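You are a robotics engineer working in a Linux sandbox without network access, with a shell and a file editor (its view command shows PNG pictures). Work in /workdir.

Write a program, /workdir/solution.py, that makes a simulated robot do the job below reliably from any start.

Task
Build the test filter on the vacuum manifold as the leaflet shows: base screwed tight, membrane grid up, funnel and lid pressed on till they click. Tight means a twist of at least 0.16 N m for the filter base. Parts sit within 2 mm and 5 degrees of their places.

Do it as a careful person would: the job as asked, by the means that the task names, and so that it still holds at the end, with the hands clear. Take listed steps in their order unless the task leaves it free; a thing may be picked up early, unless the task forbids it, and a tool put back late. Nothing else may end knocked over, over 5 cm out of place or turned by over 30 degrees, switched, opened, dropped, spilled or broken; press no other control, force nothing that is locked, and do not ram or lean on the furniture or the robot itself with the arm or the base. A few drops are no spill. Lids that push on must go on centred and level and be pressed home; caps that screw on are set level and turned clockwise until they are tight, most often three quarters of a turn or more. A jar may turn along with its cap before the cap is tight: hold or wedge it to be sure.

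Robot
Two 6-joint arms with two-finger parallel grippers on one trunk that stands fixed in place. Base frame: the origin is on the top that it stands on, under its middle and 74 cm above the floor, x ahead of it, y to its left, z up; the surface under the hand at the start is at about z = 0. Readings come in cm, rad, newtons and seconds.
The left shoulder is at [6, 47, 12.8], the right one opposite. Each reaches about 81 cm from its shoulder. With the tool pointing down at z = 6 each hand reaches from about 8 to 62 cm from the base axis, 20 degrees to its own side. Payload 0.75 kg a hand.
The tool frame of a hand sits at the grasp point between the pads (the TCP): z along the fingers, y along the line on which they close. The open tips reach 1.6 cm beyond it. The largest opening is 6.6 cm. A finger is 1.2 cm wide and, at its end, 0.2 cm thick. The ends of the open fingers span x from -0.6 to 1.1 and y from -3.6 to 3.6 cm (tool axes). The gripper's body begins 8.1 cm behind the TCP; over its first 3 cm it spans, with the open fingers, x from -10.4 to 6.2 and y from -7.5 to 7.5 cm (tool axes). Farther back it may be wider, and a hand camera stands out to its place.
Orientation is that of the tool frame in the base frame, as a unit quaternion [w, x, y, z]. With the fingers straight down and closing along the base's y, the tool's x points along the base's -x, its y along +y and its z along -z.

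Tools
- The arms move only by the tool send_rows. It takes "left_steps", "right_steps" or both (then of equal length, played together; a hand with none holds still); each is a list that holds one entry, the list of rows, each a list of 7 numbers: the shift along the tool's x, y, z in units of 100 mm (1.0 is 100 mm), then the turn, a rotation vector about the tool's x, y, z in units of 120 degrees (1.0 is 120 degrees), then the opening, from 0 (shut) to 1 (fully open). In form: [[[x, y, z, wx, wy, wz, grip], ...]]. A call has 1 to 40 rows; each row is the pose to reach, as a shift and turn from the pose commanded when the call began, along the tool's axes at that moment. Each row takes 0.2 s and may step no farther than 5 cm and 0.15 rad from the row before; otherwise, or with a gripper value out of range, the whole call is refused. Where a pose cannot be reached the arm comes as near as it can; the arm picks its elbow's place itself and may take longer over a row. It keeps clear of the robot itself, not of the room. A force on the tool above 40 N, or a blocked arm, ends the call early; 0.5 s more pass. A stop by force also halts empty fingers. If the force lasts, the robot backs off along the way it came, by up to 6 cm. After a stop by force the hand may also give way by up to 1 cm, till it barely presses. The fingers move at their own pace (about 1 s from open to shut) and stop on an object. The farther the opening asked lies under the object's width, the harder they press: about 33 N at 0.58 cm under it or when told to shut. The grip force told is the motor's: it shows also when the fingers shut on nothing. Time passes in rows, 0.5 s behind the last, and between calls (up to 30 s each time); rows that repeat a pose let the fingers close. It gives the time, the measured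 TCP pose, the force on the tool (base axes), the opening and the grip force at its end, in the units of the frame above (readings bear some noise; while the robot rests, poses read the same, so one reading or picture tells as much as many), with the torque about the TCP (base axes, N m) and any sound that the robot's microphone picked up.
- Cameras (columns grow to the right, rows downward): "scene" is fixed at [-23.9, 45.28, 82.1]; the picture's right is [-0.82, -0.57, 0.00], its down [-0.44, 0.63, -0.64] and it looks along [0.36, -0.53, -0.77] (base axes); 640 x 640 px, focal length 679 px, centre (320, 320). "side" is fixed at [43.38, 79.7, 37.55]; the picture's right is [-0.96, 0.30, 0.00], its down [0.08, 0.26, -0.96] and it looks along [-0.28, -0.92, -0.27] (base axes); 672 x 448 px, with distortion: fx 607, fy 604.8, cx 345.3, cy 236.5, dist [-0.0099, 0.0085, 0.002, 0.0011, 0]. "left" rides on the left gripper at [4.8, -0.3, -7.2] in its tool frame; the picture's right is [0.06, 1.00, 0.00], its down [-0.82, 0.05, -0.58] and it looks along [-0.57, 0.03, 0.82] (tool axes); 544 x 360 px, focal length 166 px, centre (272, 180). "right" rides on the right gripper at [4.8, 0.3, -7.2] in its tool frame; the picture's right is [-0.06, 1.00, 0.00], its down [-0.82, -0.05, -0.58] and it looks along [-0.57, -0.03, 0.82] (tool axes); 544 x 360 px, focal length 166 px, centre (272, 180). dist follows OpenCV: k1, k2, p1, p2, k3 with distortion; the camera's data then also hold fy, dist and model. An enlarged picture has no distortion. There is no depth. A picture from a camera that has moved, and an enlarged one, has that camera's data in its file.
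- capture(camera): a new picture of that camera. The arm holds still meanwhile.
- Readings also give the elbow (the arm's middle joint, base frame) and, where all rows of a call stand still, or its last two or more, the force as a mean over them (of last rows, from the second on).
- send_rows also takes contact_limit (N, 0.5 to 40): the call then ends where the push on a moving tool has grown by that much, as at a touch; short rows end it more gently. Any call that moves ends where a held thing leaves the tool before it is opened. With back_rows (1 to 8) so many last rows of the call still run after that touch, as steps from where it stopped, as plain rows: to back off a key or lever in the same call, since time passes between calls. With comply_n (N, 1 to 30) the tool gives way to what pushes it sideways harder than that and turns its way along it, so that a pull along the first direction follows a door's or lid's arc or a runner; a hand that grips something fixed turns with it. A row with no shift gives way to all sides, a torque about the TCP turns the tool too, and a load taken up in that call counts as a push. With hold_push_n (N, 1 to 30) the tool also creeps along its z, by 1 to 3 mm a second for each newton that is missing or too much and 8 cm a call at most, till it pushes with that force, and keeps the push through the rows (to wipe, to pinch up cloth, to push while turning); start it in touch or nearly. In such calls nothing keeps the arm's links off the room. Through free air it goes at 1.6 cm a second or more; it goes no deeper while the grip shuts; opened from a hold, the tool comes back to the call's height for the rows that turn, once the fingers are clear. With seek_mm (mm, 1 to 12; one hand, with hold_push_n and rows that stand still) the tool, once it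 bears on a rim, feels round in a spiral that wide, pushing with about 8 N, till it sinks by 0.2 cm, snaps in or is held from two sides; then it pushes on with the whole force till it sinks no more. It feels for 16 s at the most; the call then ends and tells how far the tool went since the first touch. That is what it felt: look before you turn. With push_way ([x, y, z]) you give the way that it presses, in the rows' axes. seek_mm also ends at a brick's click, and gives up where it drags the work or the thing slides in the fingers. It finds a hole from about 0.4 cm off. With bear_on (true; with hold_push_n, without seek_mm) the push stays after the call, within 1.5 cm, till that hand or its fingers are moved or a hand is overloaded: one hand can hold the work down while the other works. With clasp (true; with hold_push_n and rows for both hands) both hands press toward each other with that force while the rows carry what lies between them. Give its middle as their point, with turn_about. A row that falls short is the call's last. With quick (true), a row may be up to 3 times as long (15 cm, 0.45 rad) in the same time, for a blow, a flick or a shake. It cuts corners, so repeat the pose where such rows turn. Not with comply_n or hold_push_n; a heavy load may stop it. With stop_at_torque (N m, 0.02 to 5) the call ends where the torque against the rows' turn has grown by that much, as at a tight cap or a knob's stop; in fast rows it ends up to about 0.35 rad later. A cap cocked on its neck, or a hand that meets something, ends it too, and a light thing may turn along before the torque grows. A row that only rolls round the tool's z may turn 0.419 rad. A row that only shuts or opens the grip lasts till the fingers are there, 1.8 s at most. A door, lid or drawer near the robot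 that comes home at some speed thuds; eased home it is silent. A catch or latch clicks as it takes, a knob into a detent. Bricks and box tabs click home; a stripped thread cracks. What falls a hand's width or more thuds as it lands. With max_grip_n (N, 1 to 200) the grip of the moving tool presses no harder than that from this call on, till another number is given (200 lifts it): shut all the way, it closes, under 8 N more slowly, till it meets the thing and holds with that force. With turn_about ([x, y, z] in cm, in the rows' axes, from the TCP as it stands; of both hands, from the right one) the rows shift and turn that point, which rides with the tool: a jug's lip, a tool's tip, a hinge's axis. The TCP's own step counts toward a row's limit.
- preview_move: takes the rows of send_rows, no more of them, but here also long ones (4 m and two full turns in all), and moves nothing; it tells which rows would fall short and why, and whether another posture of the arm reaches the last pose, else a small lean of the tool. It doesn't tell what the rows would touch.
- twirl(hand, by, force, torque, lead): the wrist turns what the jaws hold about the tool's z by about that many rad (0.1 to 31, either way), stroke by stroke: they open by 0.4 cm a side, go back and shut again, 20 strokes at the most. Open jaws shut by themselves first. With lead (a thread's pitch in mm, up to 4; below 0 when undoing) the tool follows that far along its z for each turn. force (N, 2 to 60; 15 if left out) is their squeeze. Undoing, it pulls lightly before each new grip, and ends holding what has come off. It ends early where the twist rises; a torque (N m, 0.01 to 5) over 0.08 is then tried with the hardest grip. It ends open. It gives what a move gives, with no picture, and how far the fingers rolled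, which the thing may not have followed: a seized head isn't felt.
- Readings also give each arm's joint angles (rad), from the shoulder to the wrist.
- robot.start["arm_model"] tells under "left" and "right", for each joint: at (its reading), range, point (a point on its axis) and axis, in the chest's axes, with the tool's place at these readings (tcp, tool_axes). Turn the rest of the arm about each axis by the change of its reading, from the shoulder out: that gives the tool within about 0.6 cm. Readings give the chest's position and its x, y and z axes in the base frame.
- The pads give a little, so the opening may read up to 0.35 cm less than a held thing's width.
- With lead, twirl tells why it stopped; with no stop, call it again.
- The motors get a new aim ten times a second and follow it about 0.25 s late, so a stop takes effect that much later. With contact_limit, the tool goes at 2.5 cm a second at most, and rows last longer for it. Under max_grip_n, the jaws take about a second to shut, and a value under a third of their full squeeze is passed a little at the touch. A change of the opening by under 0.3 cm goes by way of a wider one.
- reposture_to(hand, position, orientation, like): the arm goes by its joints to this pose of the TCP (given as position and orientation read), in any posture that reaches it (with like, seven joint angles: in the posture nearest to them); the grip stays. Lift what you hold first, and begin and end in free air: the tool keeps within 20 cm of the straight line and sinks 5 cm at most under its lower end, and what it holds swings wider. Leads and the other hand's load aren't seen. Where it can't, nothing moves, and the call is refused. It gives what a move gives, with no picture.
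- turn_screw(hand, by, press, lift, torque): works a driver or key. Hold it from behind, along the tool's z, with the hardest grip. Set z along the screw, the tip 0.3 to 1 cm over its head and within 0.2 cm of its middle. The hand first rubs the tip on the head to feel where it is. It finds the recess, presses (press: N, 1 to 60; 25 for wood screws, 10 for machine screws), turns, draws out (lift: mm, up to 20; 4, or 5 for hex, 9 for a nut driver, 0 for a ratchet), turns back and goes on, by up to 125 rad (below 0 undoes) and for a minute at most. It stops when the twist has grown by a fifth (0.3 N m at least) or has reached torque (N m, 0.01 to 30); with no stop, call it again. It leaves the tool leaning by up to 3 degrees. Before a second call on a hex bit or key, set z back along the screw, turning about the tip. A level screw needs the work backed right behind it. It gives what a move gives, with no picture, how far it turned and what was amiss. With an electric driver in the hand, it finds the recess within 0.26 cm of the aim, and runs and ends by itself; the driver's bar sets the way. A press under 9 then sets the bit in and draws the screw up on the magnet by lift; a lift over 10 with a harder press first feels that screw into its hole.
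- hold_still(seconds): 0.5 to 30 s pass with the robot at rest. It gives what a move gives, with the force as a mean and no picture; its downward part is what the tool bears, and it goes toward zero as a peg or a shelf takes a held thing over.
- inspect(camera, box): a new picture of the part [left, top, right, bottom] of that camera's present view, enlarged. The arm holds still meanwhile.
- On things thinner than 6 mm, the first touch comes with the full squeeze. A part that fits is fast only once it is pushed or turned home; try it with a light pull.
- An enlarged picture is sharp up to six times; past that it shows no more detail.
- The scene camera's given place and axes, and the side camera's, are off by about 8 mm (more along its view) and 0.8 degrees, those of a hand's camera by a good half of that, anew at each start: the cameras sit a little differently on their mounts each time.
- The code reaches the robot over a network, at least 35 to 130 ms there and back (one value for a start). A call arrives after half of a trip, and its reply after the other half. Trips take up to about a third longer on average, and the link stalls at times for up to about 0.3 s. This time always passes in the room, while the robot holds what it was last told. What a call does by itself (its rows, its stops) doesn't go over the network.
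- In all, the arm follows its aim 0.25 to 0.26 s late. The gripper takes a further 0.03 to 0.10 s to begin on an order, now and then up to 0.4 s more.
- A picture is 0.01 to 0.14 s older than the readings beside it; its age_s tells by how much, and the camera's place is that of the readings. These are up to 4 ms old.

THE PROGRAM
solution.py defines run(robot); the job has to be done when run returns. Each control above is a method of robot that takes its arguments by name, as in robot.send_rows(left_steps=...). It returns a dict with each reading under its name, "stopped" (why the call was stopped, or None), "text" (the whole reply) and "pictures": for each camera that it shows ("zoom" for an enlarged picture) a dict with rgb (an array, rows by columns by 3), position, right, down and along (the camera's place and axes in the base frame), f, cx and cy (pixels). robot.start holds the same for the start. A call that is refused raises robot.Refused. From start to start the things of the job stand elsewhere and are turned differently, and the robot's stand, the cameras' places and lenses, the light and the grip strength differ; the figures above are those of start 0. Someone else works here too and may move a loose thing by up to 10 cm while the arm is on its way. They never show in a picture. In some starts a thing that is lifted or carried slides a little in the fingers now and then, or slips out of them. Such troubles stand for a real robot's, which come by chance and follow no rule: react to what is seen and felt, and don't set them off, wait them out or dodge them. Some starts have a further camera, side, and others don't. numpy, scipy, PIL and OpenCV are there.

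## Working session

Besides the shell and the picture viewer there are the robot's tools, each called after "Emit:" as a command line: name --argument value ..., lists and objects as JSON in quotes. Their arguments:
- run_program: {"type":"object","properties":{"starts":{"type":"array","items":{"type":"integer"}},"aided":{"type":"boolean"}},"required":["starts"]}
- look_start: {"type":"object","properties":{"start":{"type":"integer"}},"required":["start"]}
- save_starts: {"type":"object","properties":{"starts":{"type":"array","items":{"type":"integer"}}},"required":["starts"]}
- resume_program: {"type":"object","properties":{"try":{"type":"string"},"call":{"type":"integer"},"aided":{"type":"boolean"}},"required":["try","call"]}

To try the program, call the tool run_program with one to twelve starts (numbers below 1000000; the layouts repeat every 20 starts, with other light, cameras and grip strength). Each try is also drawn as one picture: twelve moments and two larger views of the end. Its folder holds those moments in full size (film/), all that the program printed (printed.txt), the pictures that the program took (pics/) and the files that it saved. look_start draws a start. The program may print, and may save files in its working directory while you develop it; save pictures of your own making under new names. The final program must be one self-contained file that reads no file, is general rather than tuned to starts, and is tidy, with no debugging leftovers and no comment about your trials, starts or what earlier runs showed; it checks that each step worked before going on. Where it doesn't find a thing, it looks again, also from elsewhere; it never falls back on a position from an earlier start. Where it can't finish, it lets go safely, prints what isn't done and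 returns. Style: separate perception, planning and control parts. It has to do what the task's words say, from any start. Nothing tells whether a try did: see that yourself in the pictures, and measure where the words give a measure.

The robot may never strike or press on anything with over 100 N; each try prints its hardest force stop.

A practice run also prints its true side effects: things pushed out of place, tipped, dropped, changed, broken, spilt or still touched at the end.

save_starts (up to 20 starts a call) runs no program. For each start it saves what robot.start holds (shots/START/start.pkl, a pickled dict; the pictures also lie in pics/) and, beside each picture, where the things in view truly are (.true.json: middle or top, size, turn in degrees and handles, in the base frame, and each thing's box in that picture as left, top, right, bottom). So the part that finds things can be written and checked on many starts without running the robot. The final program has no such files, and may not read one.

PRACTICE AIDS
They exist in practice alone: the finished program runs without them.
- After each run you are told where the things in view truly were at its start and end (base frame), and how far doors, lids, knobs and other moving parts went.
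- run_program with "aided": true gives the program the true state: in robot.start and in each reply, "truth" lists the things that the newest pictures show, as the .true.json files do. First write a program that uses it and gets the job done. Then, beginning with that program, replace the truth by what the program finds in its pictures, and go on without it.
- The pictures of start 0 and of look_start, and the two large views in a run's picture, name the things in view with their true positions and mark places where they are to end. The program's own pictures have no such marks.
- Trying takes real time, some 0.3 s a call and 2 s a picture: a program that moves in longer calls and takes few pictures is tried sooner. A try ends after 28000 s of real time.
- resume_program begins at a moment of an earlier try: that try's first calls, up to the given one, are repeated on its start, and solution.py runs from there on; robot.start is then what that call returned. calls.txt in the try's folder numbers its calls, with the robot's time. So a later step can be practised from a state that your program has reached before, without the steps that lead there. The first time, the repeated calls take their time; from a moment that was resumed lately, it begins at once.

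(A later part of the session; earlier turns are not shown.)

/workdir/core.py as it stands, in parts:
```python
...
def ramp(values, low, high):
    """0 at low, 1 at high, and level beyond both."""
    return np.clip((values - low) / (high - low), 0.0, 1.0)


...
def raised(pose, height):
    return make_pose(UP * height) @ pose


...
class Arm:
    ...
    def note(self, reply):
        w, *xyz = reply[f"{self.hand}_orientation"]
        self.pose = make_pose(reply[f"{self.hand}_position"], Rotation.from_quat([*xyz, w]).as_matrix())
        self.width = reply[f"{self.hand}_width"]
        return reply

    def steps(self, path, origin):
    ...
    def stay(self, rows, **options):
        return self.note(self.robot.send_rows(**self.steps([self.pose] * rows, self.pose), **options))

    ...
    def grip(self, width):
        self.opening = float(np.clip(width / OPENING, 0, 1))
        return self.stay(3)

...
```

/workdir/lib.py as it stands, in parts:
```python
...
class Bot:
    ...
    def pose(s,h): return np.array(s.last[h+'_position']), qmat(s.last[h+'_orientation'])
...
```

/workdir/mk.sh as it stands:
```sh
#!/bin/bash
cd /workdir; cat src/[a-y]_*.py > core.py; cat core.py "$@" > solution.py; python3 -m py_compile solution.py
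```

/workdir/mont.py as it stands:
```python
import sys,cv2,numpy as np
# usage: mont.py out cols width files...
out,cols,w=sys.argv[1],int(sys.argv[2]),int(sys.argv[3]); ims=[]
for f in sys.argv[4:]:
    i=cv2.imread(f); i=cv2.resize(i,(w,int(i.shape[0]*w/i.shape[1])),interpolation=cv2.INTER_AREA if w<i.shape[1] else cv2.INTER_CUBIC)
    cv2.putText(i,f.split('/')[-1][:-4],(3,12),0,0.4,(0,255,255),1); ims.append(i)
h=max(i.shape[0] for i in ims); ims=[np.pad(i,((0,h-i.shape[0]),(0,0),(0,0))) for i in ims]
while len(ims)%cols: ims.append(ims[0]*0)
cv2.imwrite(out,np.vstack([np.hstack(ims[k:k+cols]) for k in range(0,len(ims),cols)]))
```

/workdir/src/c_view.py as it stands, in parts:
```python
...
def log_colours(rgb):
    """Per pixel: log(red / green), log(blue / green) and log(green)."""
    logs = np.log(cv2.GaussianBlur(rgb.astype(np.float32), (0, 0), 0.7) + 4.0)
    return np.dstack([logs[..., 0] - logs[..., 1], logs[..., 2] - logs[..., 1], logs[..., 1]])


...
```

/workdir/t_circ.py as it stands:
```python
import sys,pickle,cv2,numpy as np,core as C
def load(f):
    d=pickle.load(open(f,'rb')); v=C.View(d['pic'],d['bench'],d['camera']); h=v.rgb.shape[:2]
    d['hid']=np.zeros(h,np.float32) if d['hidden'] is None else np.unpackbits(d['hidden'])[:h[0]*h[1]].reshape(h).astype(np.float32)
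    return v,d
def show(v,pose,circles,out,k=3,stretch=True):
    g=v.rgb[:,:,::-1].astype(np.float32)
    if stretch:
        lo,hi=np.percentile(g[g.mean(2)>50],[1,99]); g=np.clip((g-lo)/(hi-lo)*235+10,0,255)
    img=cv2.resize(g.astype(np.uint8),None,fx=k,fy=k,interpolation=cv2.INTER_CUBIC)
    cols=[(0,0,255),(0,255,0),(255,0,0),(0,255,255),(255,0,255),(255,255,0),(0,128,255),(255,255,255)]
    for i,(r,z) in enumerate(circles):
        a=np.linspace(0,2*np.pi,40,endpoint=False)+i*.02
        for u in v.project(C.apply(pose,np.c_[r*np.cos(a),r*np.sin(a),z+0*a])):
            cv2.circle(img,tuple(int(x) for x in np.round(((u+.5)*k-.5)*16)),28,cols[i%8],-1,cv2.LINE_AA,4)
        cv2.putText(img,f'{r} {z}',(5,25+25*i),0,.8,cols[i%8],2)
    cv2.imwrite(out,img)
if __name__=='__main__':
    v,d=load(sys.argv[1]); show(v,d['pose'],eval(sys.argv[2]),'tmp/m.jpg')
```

View /workdir/runs/013_start0/film.png

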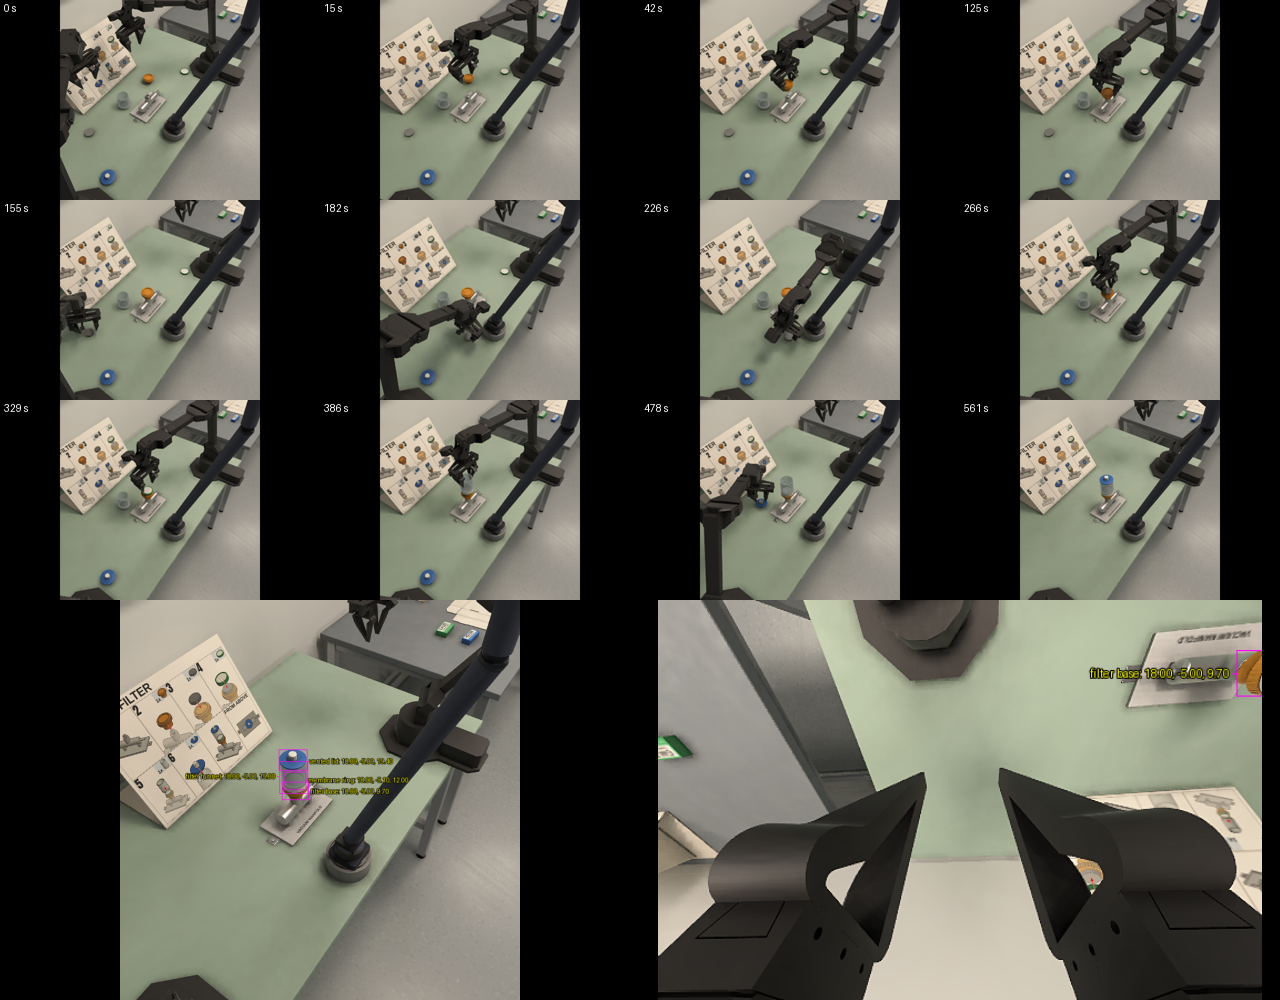

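```bash
cd /workdir; cat > t_truth.py <<'E'
import sys,glob,pickle
last=None
for f in sorted(glob.glob(sys.argv[1]+'/f*.pk')):
    d=pickle.load(open(f,'rb'))
    if d['call']<int(sys.argv[2]): continue
    s=' '.join(f"{k}{t['centre']}t{t['tilt']}" for k,t in d['truth'].items() if k in sys.argv[3].split(','))
    if s!=last: print(d['call'],s)
    last=s
E
python3 t_truth.py runs/013_start14 366 base,ring,funnel; python3 t_truth.py runs/013_start14 495 funnel,lid; python3 t_truth.py runs/013_start0 386 base,ring,funnel;  sed -n '508,520p' runs/013_start14/calls.txt | cut -c1-200; grep -a "^.532" runs/013_start0/log.txt; python3 -c "
import pickle,glob
d=pickle.load(open(sorted(glob.glob('runs/013_start14/f*.pk'))[-1],'rb')); print(d['truth']['funnel'],d['truth']['lid'],d['truth']['base'])"
```

```text
366 ring[18.0, -5.0, 12.1]t2 base[18.0, -5.0, 9.8]t0 funnel[18.5, -4.8, 16.2]t3
368 ring[18.1, -5.0, 12.0]t0 base[18.0, -5.0, 9.8]t0 funnel[18.0, -5.0, 14.9]t0
387 ring[18.0, -5.0, 12.0]t0 base[18.0, -5.0, 9.8]t0 funnel[18.0, -5.0, 14.9]t0
527 ring[18.0, -5.0, 12.1]t0 base[18.0, -5.0, 9.8]t0 funnel[18.0, -5.0, 15.1]t0
495 funnel[18.0, -5.0, 14.9]t0 lid[18.0, -5.1, 19.4]t1
497 funnel[18.0, -5.0, 14.9]t0 lid[18.0, -5.0, 19.4]t1
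500 funnel[18.0, -5.0, 14.9]t0 lid[18.0, -5.0, 19.3]t1
527 funnel[18.0, -5.0, 15.1]t0 lid[18.0, -5.0, 19.4]t0
387 ring[18.0, -4.9, 12.0]t0 base[18.0, -5.0, 9.7]t0 funnel[18.0, -5.0, 14.9]t1
390 ring[18.0, -4.9, 12.0]t0 base[18.0, -5.0, 9.7]t0 funnel[18.0, -5.0, 14.9]t0
549 ring[18.0, -5.1, 12.0]t0 base[18.0, -5.0, 9.7]t0 funnel[18.0, -5.0, 15.0]t0
508 469.7 s send_rows
509 469.8 s inspect
510 469.9 s inspect
511 471.5 s send_rows
512 472.3 s send_rows
513 473.0 s send_rows
514 473.8 s send_rows
515 474.5 s send_rows
516 475.3 s send_rows
517 476.1 s send_rows
518 476.8 s send_rows
519 477.6 s send_rows
520 478.3 s send_rows
[532] send_rows {} | None ["right hand out of reach, approached as far as the arm can: row 1 (row 1: the arm can't take that pose from this posture; short by 0.0 cm and 0.07 rad)", 'heard: pop'] [17.45, -4.56, 21.07] [0.4, 1.8, 1.5] [-0.13, 0.03, 0.02] 4.16
{'name': 'filter funnel', 'centre': [18.0, -5.0, 15.1], 'size': [5.8, 5.8, 7.5], 'yaw': -176.0, 'tilt': 0, 'foot_top_z': [11.3, 18.8]} {'name': 'vented lid', 'centre': [18.0, -5.0, 19.4], 'size': [5.9, 5.9, 2.6], 'yaw': 112.0, 'tilt': 0, 'foot_top_z': [18.1, 20.7]} {'name': 'filter base', 'centre': [18.0, -5.0, 9.8], 'size': [5.8, 5.8, 3.6], 'yaw': -55.0, 'tilt': 0, 'foot_top_z': [8.0, 11.6]}
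```

```bash
cd /workdir; grep -a "hold \[" runs/013_start14/log.txt | tail -9 | cut -c1-70; grep -a "hold \[" runs/013_start0/log.txt | tail -7 | cut -c1-70; cat > exp3.py <<'E'


def run(robot):
    import pickle,glob,os,sys
    np.set_printoptions(precision=2,suppress=True,linewidth=200)
    st=pickle.load(open('/workdir/runs/013_start14/state_388.pk','rb')); now=robot.start
    class R:
        start=st['start']
        def __getattr__(s,n): return getattr(robot,n)
    a=Arm(R(),'right'); a.__dict__.update(st['arms']['right']); a.note(now); a.opening=0.0
    def say(tag,r):
        a.note(r); t={x['name'].split()[-1]:x for x in robot.capture(camera='scene').get('truth',[])}
        print(f'{tag:10s}',a.pose[:3,3],np.degrees(a.pose[:2,2]).round(1),r['right_ft_force'],r['right_ft_torque'],a.width,r.get('heard',''),r['stopped'] or '',*[(t[k]['foot_top_z'][0],t[k]['tilt']) for k in('funnel','lid') if k in t])
        return r
    v=len(glob.glob('/workdir/tmp/var*')); open(f'/workdir/tmp/var{v}','w')
    print('variant',v)
    say('start',robot.hold_still(seconds=0.5))
    for push in ((14,),(30,),(14,))[v%3]:
        say(f'push{push}',a.stay(8,hold_push_n=push)); say('still',robot.hold_still(seconds=1))
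    if v%3==2:
        say('comply',a.stay(6,comply_n=1)); say('still',robot.hold_still(seconds=1))
    say('open',a.grip(4.2))
    for k in range(6):
        say('up',a.note(robot.send_rows(**a.steps([raised(a.pose,.5)],a.pose))))
E
rm -f tmp/var*; ./mk.sh exp3.py
```

```text
[485]    hold [-0.02 -0.01  2.79] [-0.   0.2] 1.65
[489]    hold [-0.02 -0.01  2.79] [-0.   0.3] 1.65
[491]    hold [-0.02 -0.01  2.79] [-0.   0.3] 1.65
[494]    hold [-0.02 -0.01  2.79] [-0.1  0.2] 1.65
[497]    hold [-0.02 -0.01  2.79] [-0.1  0.2] 1.65
[500]    hold [-0.01 -0.03  2.79] [-0.6  0.8] 1.66
[503]    hold [ 0.   -0.05  2.8 ] [-1.   1.6] 1.67
[506]    hold [ 0.01 -0.07  2.81] [-1.2  2.3] 1.67
[509]    hold [ 0.   -0.09  2.81] [-1.3  2.8] 1.66
[512]    hold [-0.03 -0.01  2.9 ] [-0.3 -0.3] 1.66
[515]    hold [-0.03 -0.01  2.9 ] [-0.4 -0.3] 1.66
[518]    hold [-0.03 -0.01  2.9 ] [-0.4 -0.2] 1.66
[521]    hold [-0.01 -0.02  2.91] [-1.3  0.2] 1.66
[524]    hold [-0.   -0.05  2.92] [-1.7  1.1] 1.67
[527]    hold [-0.   -0.07  2.93] [-1.8  1.9] 1.68
[530]    hold [-0.   -0.09  2.93] [-1.9  2.5] 1.69
```

Emit:
resume_program --try "013_start14" --call 495 --aided true

```text
start 14: the program ran to its end; ended at 452 s after 20 calls; force stops 2, the hardest at 58 N; side effects: test funnel is still touched; picture: runs/014_start14/film.png
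truly, at the start (base frame, cm): support disc middle [10.3, 6.3, 0.5], turned 103.0 degrees; membrane ring middle [18.9, -41.1, 0.5], turned -3.0 degrees; filter base middle [25.1, -23.9, 1.8], turned -106.0 degrees; filter funnel middle [11.9, 24.0, 3.8], turned -71.0 degrees; vented lid middle [22.7, 10.4, 1.3], turned -148.0 degrees; leaflet middle [46.3, -11.5, 13.3], turned -87.0 degrees
truly, at the end (base frame, cm): support disc middle [25.3, 5.8, 0.5], turned 55.0 degrees; membrane ring middle [18.9, -41.1, 0.5], turned -3.0 degrees; filter base middle [18.0, -5.0, 9.7], turned -123.0 degrees; filter funnel middle [8.0, 42.6, 19.5], turned -5.0 degrees; vented lid middle [22.7, 10.5, 1.3], turned -147.0 degrees
variant 0
start      [ -3.6  -16.79  13.84] [ 0.  -8.9] [-0.8, 1.6, 3.8] [-0.19, -0.01, 0.01] 0.03   (14.8, 18) (0.0, 0)
push14     [ -3.57 -17.43   9.51] [-0.  -8.4] [-0.1, 0.7, 3.6] [-0.22, -0.13, -0.01] 0.03   (14.8, 18) (0.0, 0)
still      [ -3.57 -17.46   9.46] [-0.  -8.4] [0.7, -0.3, 3.8] [-0.21, -0.07, 0.05] 0.03   (14.8, 18) (0.0, 0)
open       [ -3.58 -17.47   9.33] [ 0.  -8.6] [-0.5, 2.8, 2.6] [-0.16, -0.11, -0.01] 4.17   (14.8, 18) (0.0, 0)
up         [ -3.54 -17.62   9.35] [ 0.1 -9. ] [0.4, 1.3, -0.6] [0.19, 0.04, -0.01] 4.17   (14.8, 18) (0.0, 0)
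up         [ -3.47 -17.82   9.51] [ 0.4 -9.7] [-0.4, -2.9, -4.2] [0.2, 0.01, 0.02] 4.17   (14.8, 18) (0.0, 0)
up         [ -3.46 -17.83   9.78] [  0.4 -10.2] [0.3, -0.6, -5.1] [0.21, 0.06, 0.0] 4.17   (14.8, 18) (0.0, 0)
up         [ -3.47 -17.79  10.15] [  0.5 -10.3] [0.1, -0.2, -5.5] [0.18, 0.06, 0.02] 4.17   (14.8, 18) (0.0, 0)
up         [ -3.49 -17.77  10.59] [  0.5 -10.6] [-0.9, 1.0, -7.2] [0.22, 0.0, -0.02] 4.17   (14.8, 18) (0.0, 0)
up         [ -3.46 -17.8   11.12] [  0.5 -10.6] [1.4, 0.7, -4.9] [0.17, 0.05, 0.02] 4.17   (14.8, 18) (0.0, 0)
```

Emit:
resume_program --try "013_start14" --call 495 --aided true

```text
start 14: the program ran to its end; ended at 452 s after 20 calls; force stops 0; side effects: test funnel is still touched; picture: runs/015_start14/film.png
truly, at the start (base frame, cm): support disc middle [10.3, 6.3, 0.5], turned 103.0 degrees; membrane ring middle [18.9, -41.1, 0.5], turned -3.0 degrees; filter base middle [25.1, -23.9, 1.8], turned -106.0 degrees; filter funnel middle [11.9, 24.0, 3.8], turned -71.0 degrees; vented lid middle [22.7, 10.4, 1.3], turned -148.0 degrees; leaflet middle [46.3, -11.5, 13.3], turned -87.0 degrees
truly, at the end (base frame, cm): support disc middle [25.3, 5.8, 0.5], turned 55.0 degrees; membrane ring middle [18.9, -41.1, 0.5], turned -3.0 degrees; filter base middle [18.0, -5.0, 9.7], turned -123.0 degrees; filter funnel middle [8.0, 42.6, 19.5], turned -5.0 degrees; vented lid middle [22.7, 10.5, 1.3], turned -147.0 degrees
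variant 1
start      [ -3.59 -16.78  13.85] [ 0.  -8.9] [0.5, 2.8, 2.6] [-0.23, -0.05, 0.03] 0.01   (14.8, 18) (0.0, 0)
push30     [ -3.55 -17.45   9.38] [-0.  -8.4] [0.5, 0.6, 4.0] [-0.19, -0.08, 0.0] 0.01   (14.8, 18) (0.0, 0)
still      [ -3.56 -17.48   9.34] [-0.  -8.4] [0.5, 0.2, 4.0] [-0.16, -0.1, 0.02] 0.01   (14.8, 18) (0.0, 0)
open       [ -3.57 -17.47   9.2 ] [ 0.  -8.6] [-0.5, 1.3, 3.2] [-0.17, -0.05, 0.02] 4.17   (14.8, 18) (0.0, 0)
up         [ -3.53 -17.65   9.25] [ 0.1 -9.1] [0.8, -1.4, -1.6] [0.24, 0.0, 0.03] 4.17   (14.8, 18) (0.0, 0)
up         [ -3.47 -17.78   9.42] [ 0.3 -9.6] [1.0, -2.3, -3.8] [0.23, -0.02, 0.03] 4.17   (14.8, 18) (0.0, 0)
up         [ -3.48 -17.8    9.71] [  0.5 -10. ] [-0.2, -0.5, -5.9] [0.17, 0.02, 0.01] 4.17   (14.8, 18) (0.0, 0)
up         [ -3.47 -17.83   9.99] [  0.6 -10.5] [0.1, 1.7, -6.4] [0.22, 0.01, 0.01] 4.17   (14.8, 18) (0.0, 0)
up         [ -3.47 -17.84  10.48] [  0.5 -10.6] [0.2, 0.8, -6.3] [0.21, 0.04, 0.04] 4.17   (14.8, 18) (0.0, 0)
up         [ -3.47 -17.85  10.97] [  0.5 -10.6] [0.0, 2.3, -4.8] [0.19, 0.02, 0.03] 4.17   (14.8, 18) (0.0, 0)
```

Emit:
resume_program --try "013_start14" --call 495 --aided true

```text
start 14: the program ran to its end; ended at 455 s after 24 calls; force stops 0; side effects: test funnel is still touched; picture: runs/016_start14/film.png
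truly, at the start (base frame, cm): support disc middle [10.3, 6.3, 0.5], turned 103.0 degrees; membrane ring middle [18.9, -41.1, 0.5], turned -3.0 degrees; filter base middle [25.1, -23.9, 1.8], turned -106.0 degrees; filter funnel middle [11.9, 24.0, 3.8], turned -71.0 degrees; vented lid middle [22.7, 10.4, 1.3], turned -148.0 degrees; leaflet middle [46.3, -11.5, 13.3], turned -87.0 degrees
truly, at the end (base frame, cm): support disc middle [25.3, 5.8, 0.5], turned 55.0 degrees; membrane ring middle [18.9, -41.1, 0.5], turned -3.0 degrees; filter base middle [18.0, -5.0, 9.7], turned -123.0 degrees; filter funnel middle [8.0, 42.6, 19.5], turned -5.0 degrees; vented lid middle [22.7, 10.5, 1.3], turned -147.0 degrees
variant 2
start      [ -3.59 -16.78  13.85] [ 0.  -8.9] [0.5, 2.7, 2.6] [-0.23, -0.05, 0.03] 0.01   (14.8, 18) (0.0, 0)
push14     [ -3.56 -17.47   9.48] [-0.  -8.4] [0.3, 0.5, 3.9] [-0.19, -0.08, -0.02] 0.01   (14.8, 18) (0.0, 0)
still      [ -3.55 -17.48   9.41] [-0.  -8.4] [0.0, 0.1, 3.3] [-0.14, -0.1, -0.01] 0.01   (14.8, 18) (0.0, 0)
comply     [ -3.55 -17.51   9.38] [ 0.  -8.6] [-0.2, -0.8, 3.5] [-0.15, -0.02, -0.02] 0.01   (14.8, 18) (0.0, 0)
still      [ -3.53 -17.51   9.35] [ 0.  -8.6] [0.5, -0.6, 3.0] [-0.15, -0.04, 0.0] 0.01   (14.8, 18) (0.0, 0)
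open       [ -3.55 -17.53   9.27] [-0.  -8.7] [1.5, -4.3, 1.5] [0.18, 0.07, -0.01] 4.16   (14.8, 18) (0.0, 0)
up         [ -3.48 -17.71   9.35] [ 0.2 -9.3] [1.2, -4.8, -2.7] [0.24, 0.01, 0.0] 4.16   (14.8, 18) (0.0, 0)
up         [ -3.45 -17.81   9.52] [ 0.3 -9.8] [0.5, -1.2, -3.9] [0.19, 0.01, 0.01] 4.16   (14.8, 18) (0.0, 0)
up         [ -3.45 -17.84   9.83] [  0.5 -10.3] [0.3, -1.0, -5.6] [0.2, 0.02, -0.02] 4.16   (14.8, 18) (0.0, 0)
up         [ -3.45 -17.79  10.16] [  0.6 -10.5] [-1.4, 1.4, -6.1] [0.2, 0.06, -0.01] 4.16   (14.8, 18) (0.0, 0)
up         [ -3.48 -17.81  10.6 ] [  0.6 -10.4] [0.0, 1.3, -5.3] [0.19, 0.04, 0.01] 4.16   (14.8, 18) (0.0, 0)
up         [ -3.45 -17.83  11.14] [  0.5 -10.6] [0.1, 1.2, -6.2] [0.24, 0.06, 0.02] 4.16   (14.8, 18) (0.0, 0)
```

```bash
cd /workdir; for s in 3 7; do ls runs/013_start$s/f*funnel*.jpg | tail -1; done; python3 mont.py tmp/m.jpg 2 950 $(ls runs/013_start3/f*funnel*.jpg | tail -1) $(ls runs/013_start7/f*funnel*.jpg | tail -1) $(ls runs/013_start14/f*funnel_check*.jpg | tail -8 | head -1) $(ls runs/013_start14/f*funnel_install*.jpg | tail -1) $(ls runs/013_start0/f*funnel_check*.jpg | head -1) $(ls runs/013_start0/f*funnel_check*.jpg | tail -7 | head -1)
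```

```text
runs/013_start3/f088_funnel_check_hold.jpg
runs/013_start7/f109_funnel_check_hold.jpg
```

View /workdir/tmp/m.jpg

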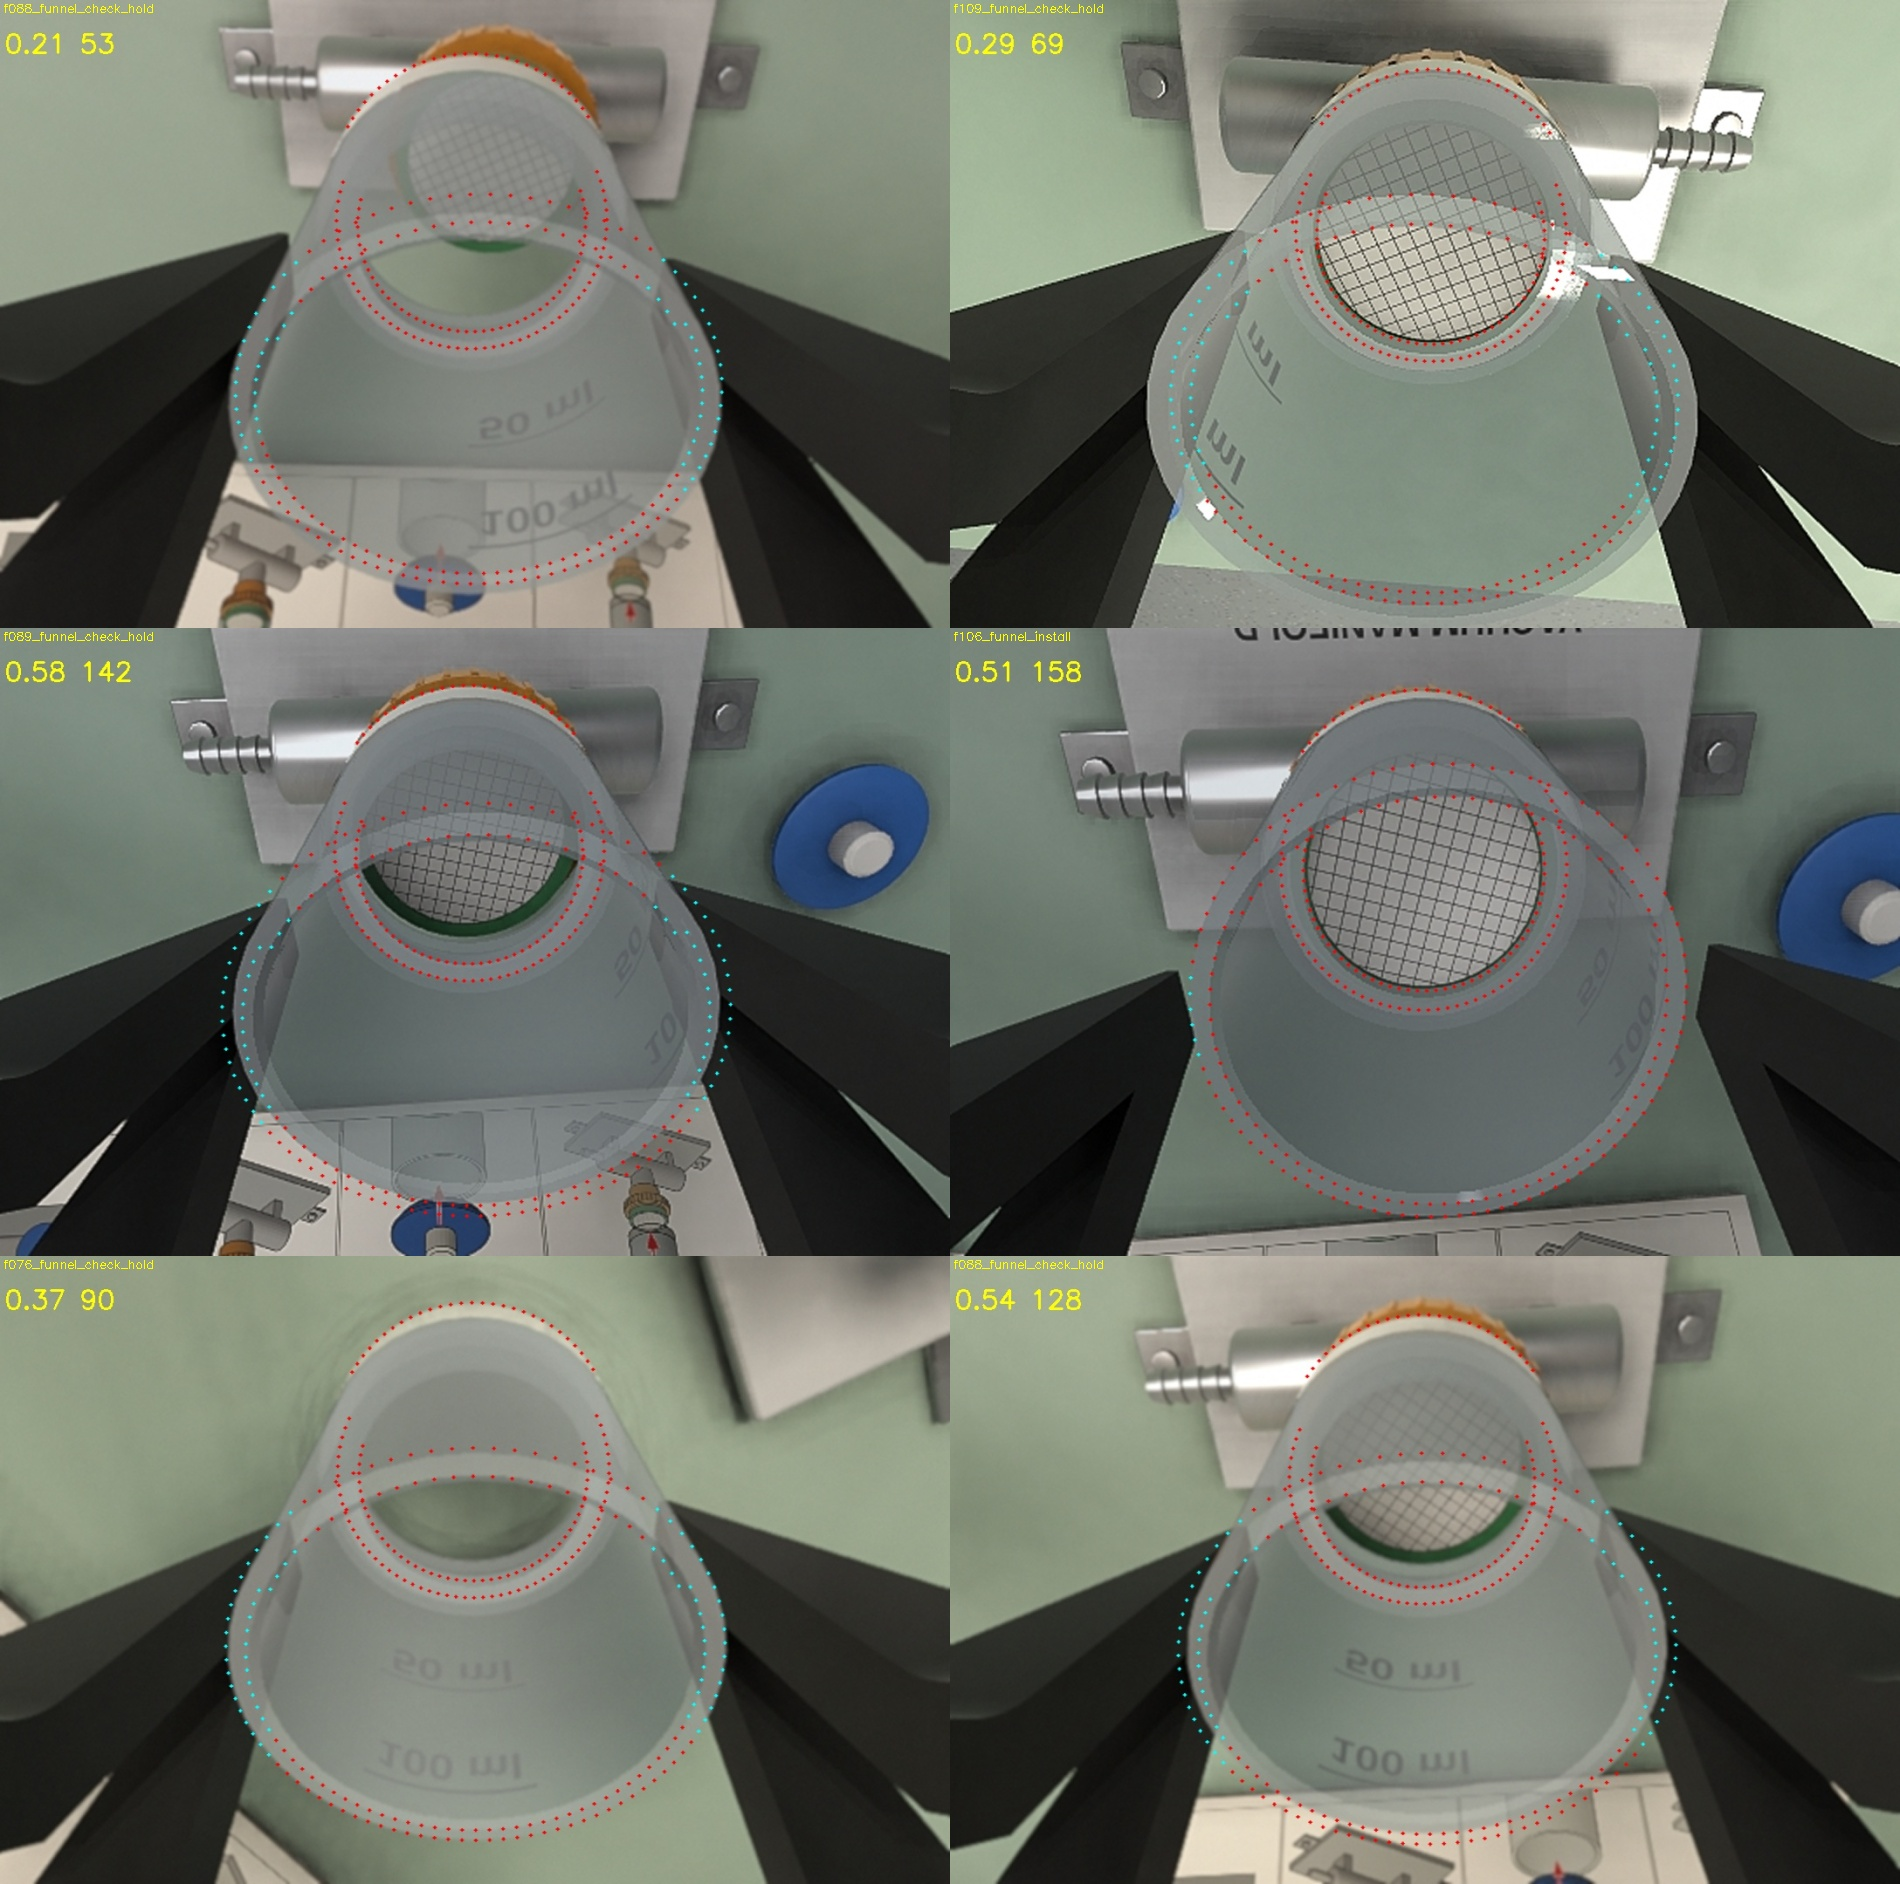

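```bash
cd /workdir; cat > tmp/a.py <<'E'
import sys; sys.path.insert(0,'/workdir')
from t_circ import *
import glob
rows=[]
for f in ('runs/013_start0/f076_funnel_check_hold.pk','runs/013_start7/f109_funnel_check_hold.pk','runs/013_start14/f089_funnel_check_hold.pk'):
    v,d=load(f); L=C.log_colours(v.rgb)-d['bench']; r,b,l=np.moveaxis(L,2,0)
    n=lambda a,lo,hi:np.repeat((C.ramp(a,lo,hi)*255).astype(np.uint8)[...,None],3,2)
    rows.append(np.hstack([x[:,90:-90] for x in (n(l,-.6,.5),n(r+b,-.1,.3),n(r-b,-.25,.25))]))
cv2.imwrite('tmp/m.jpg',cv2.resize(np.vstack(rows),None,fx=1.5,fy=1.5,interpolation=cv2.INTER_CUBIC))
E
python3 tmp/a.py
```

```text
(no output)
```

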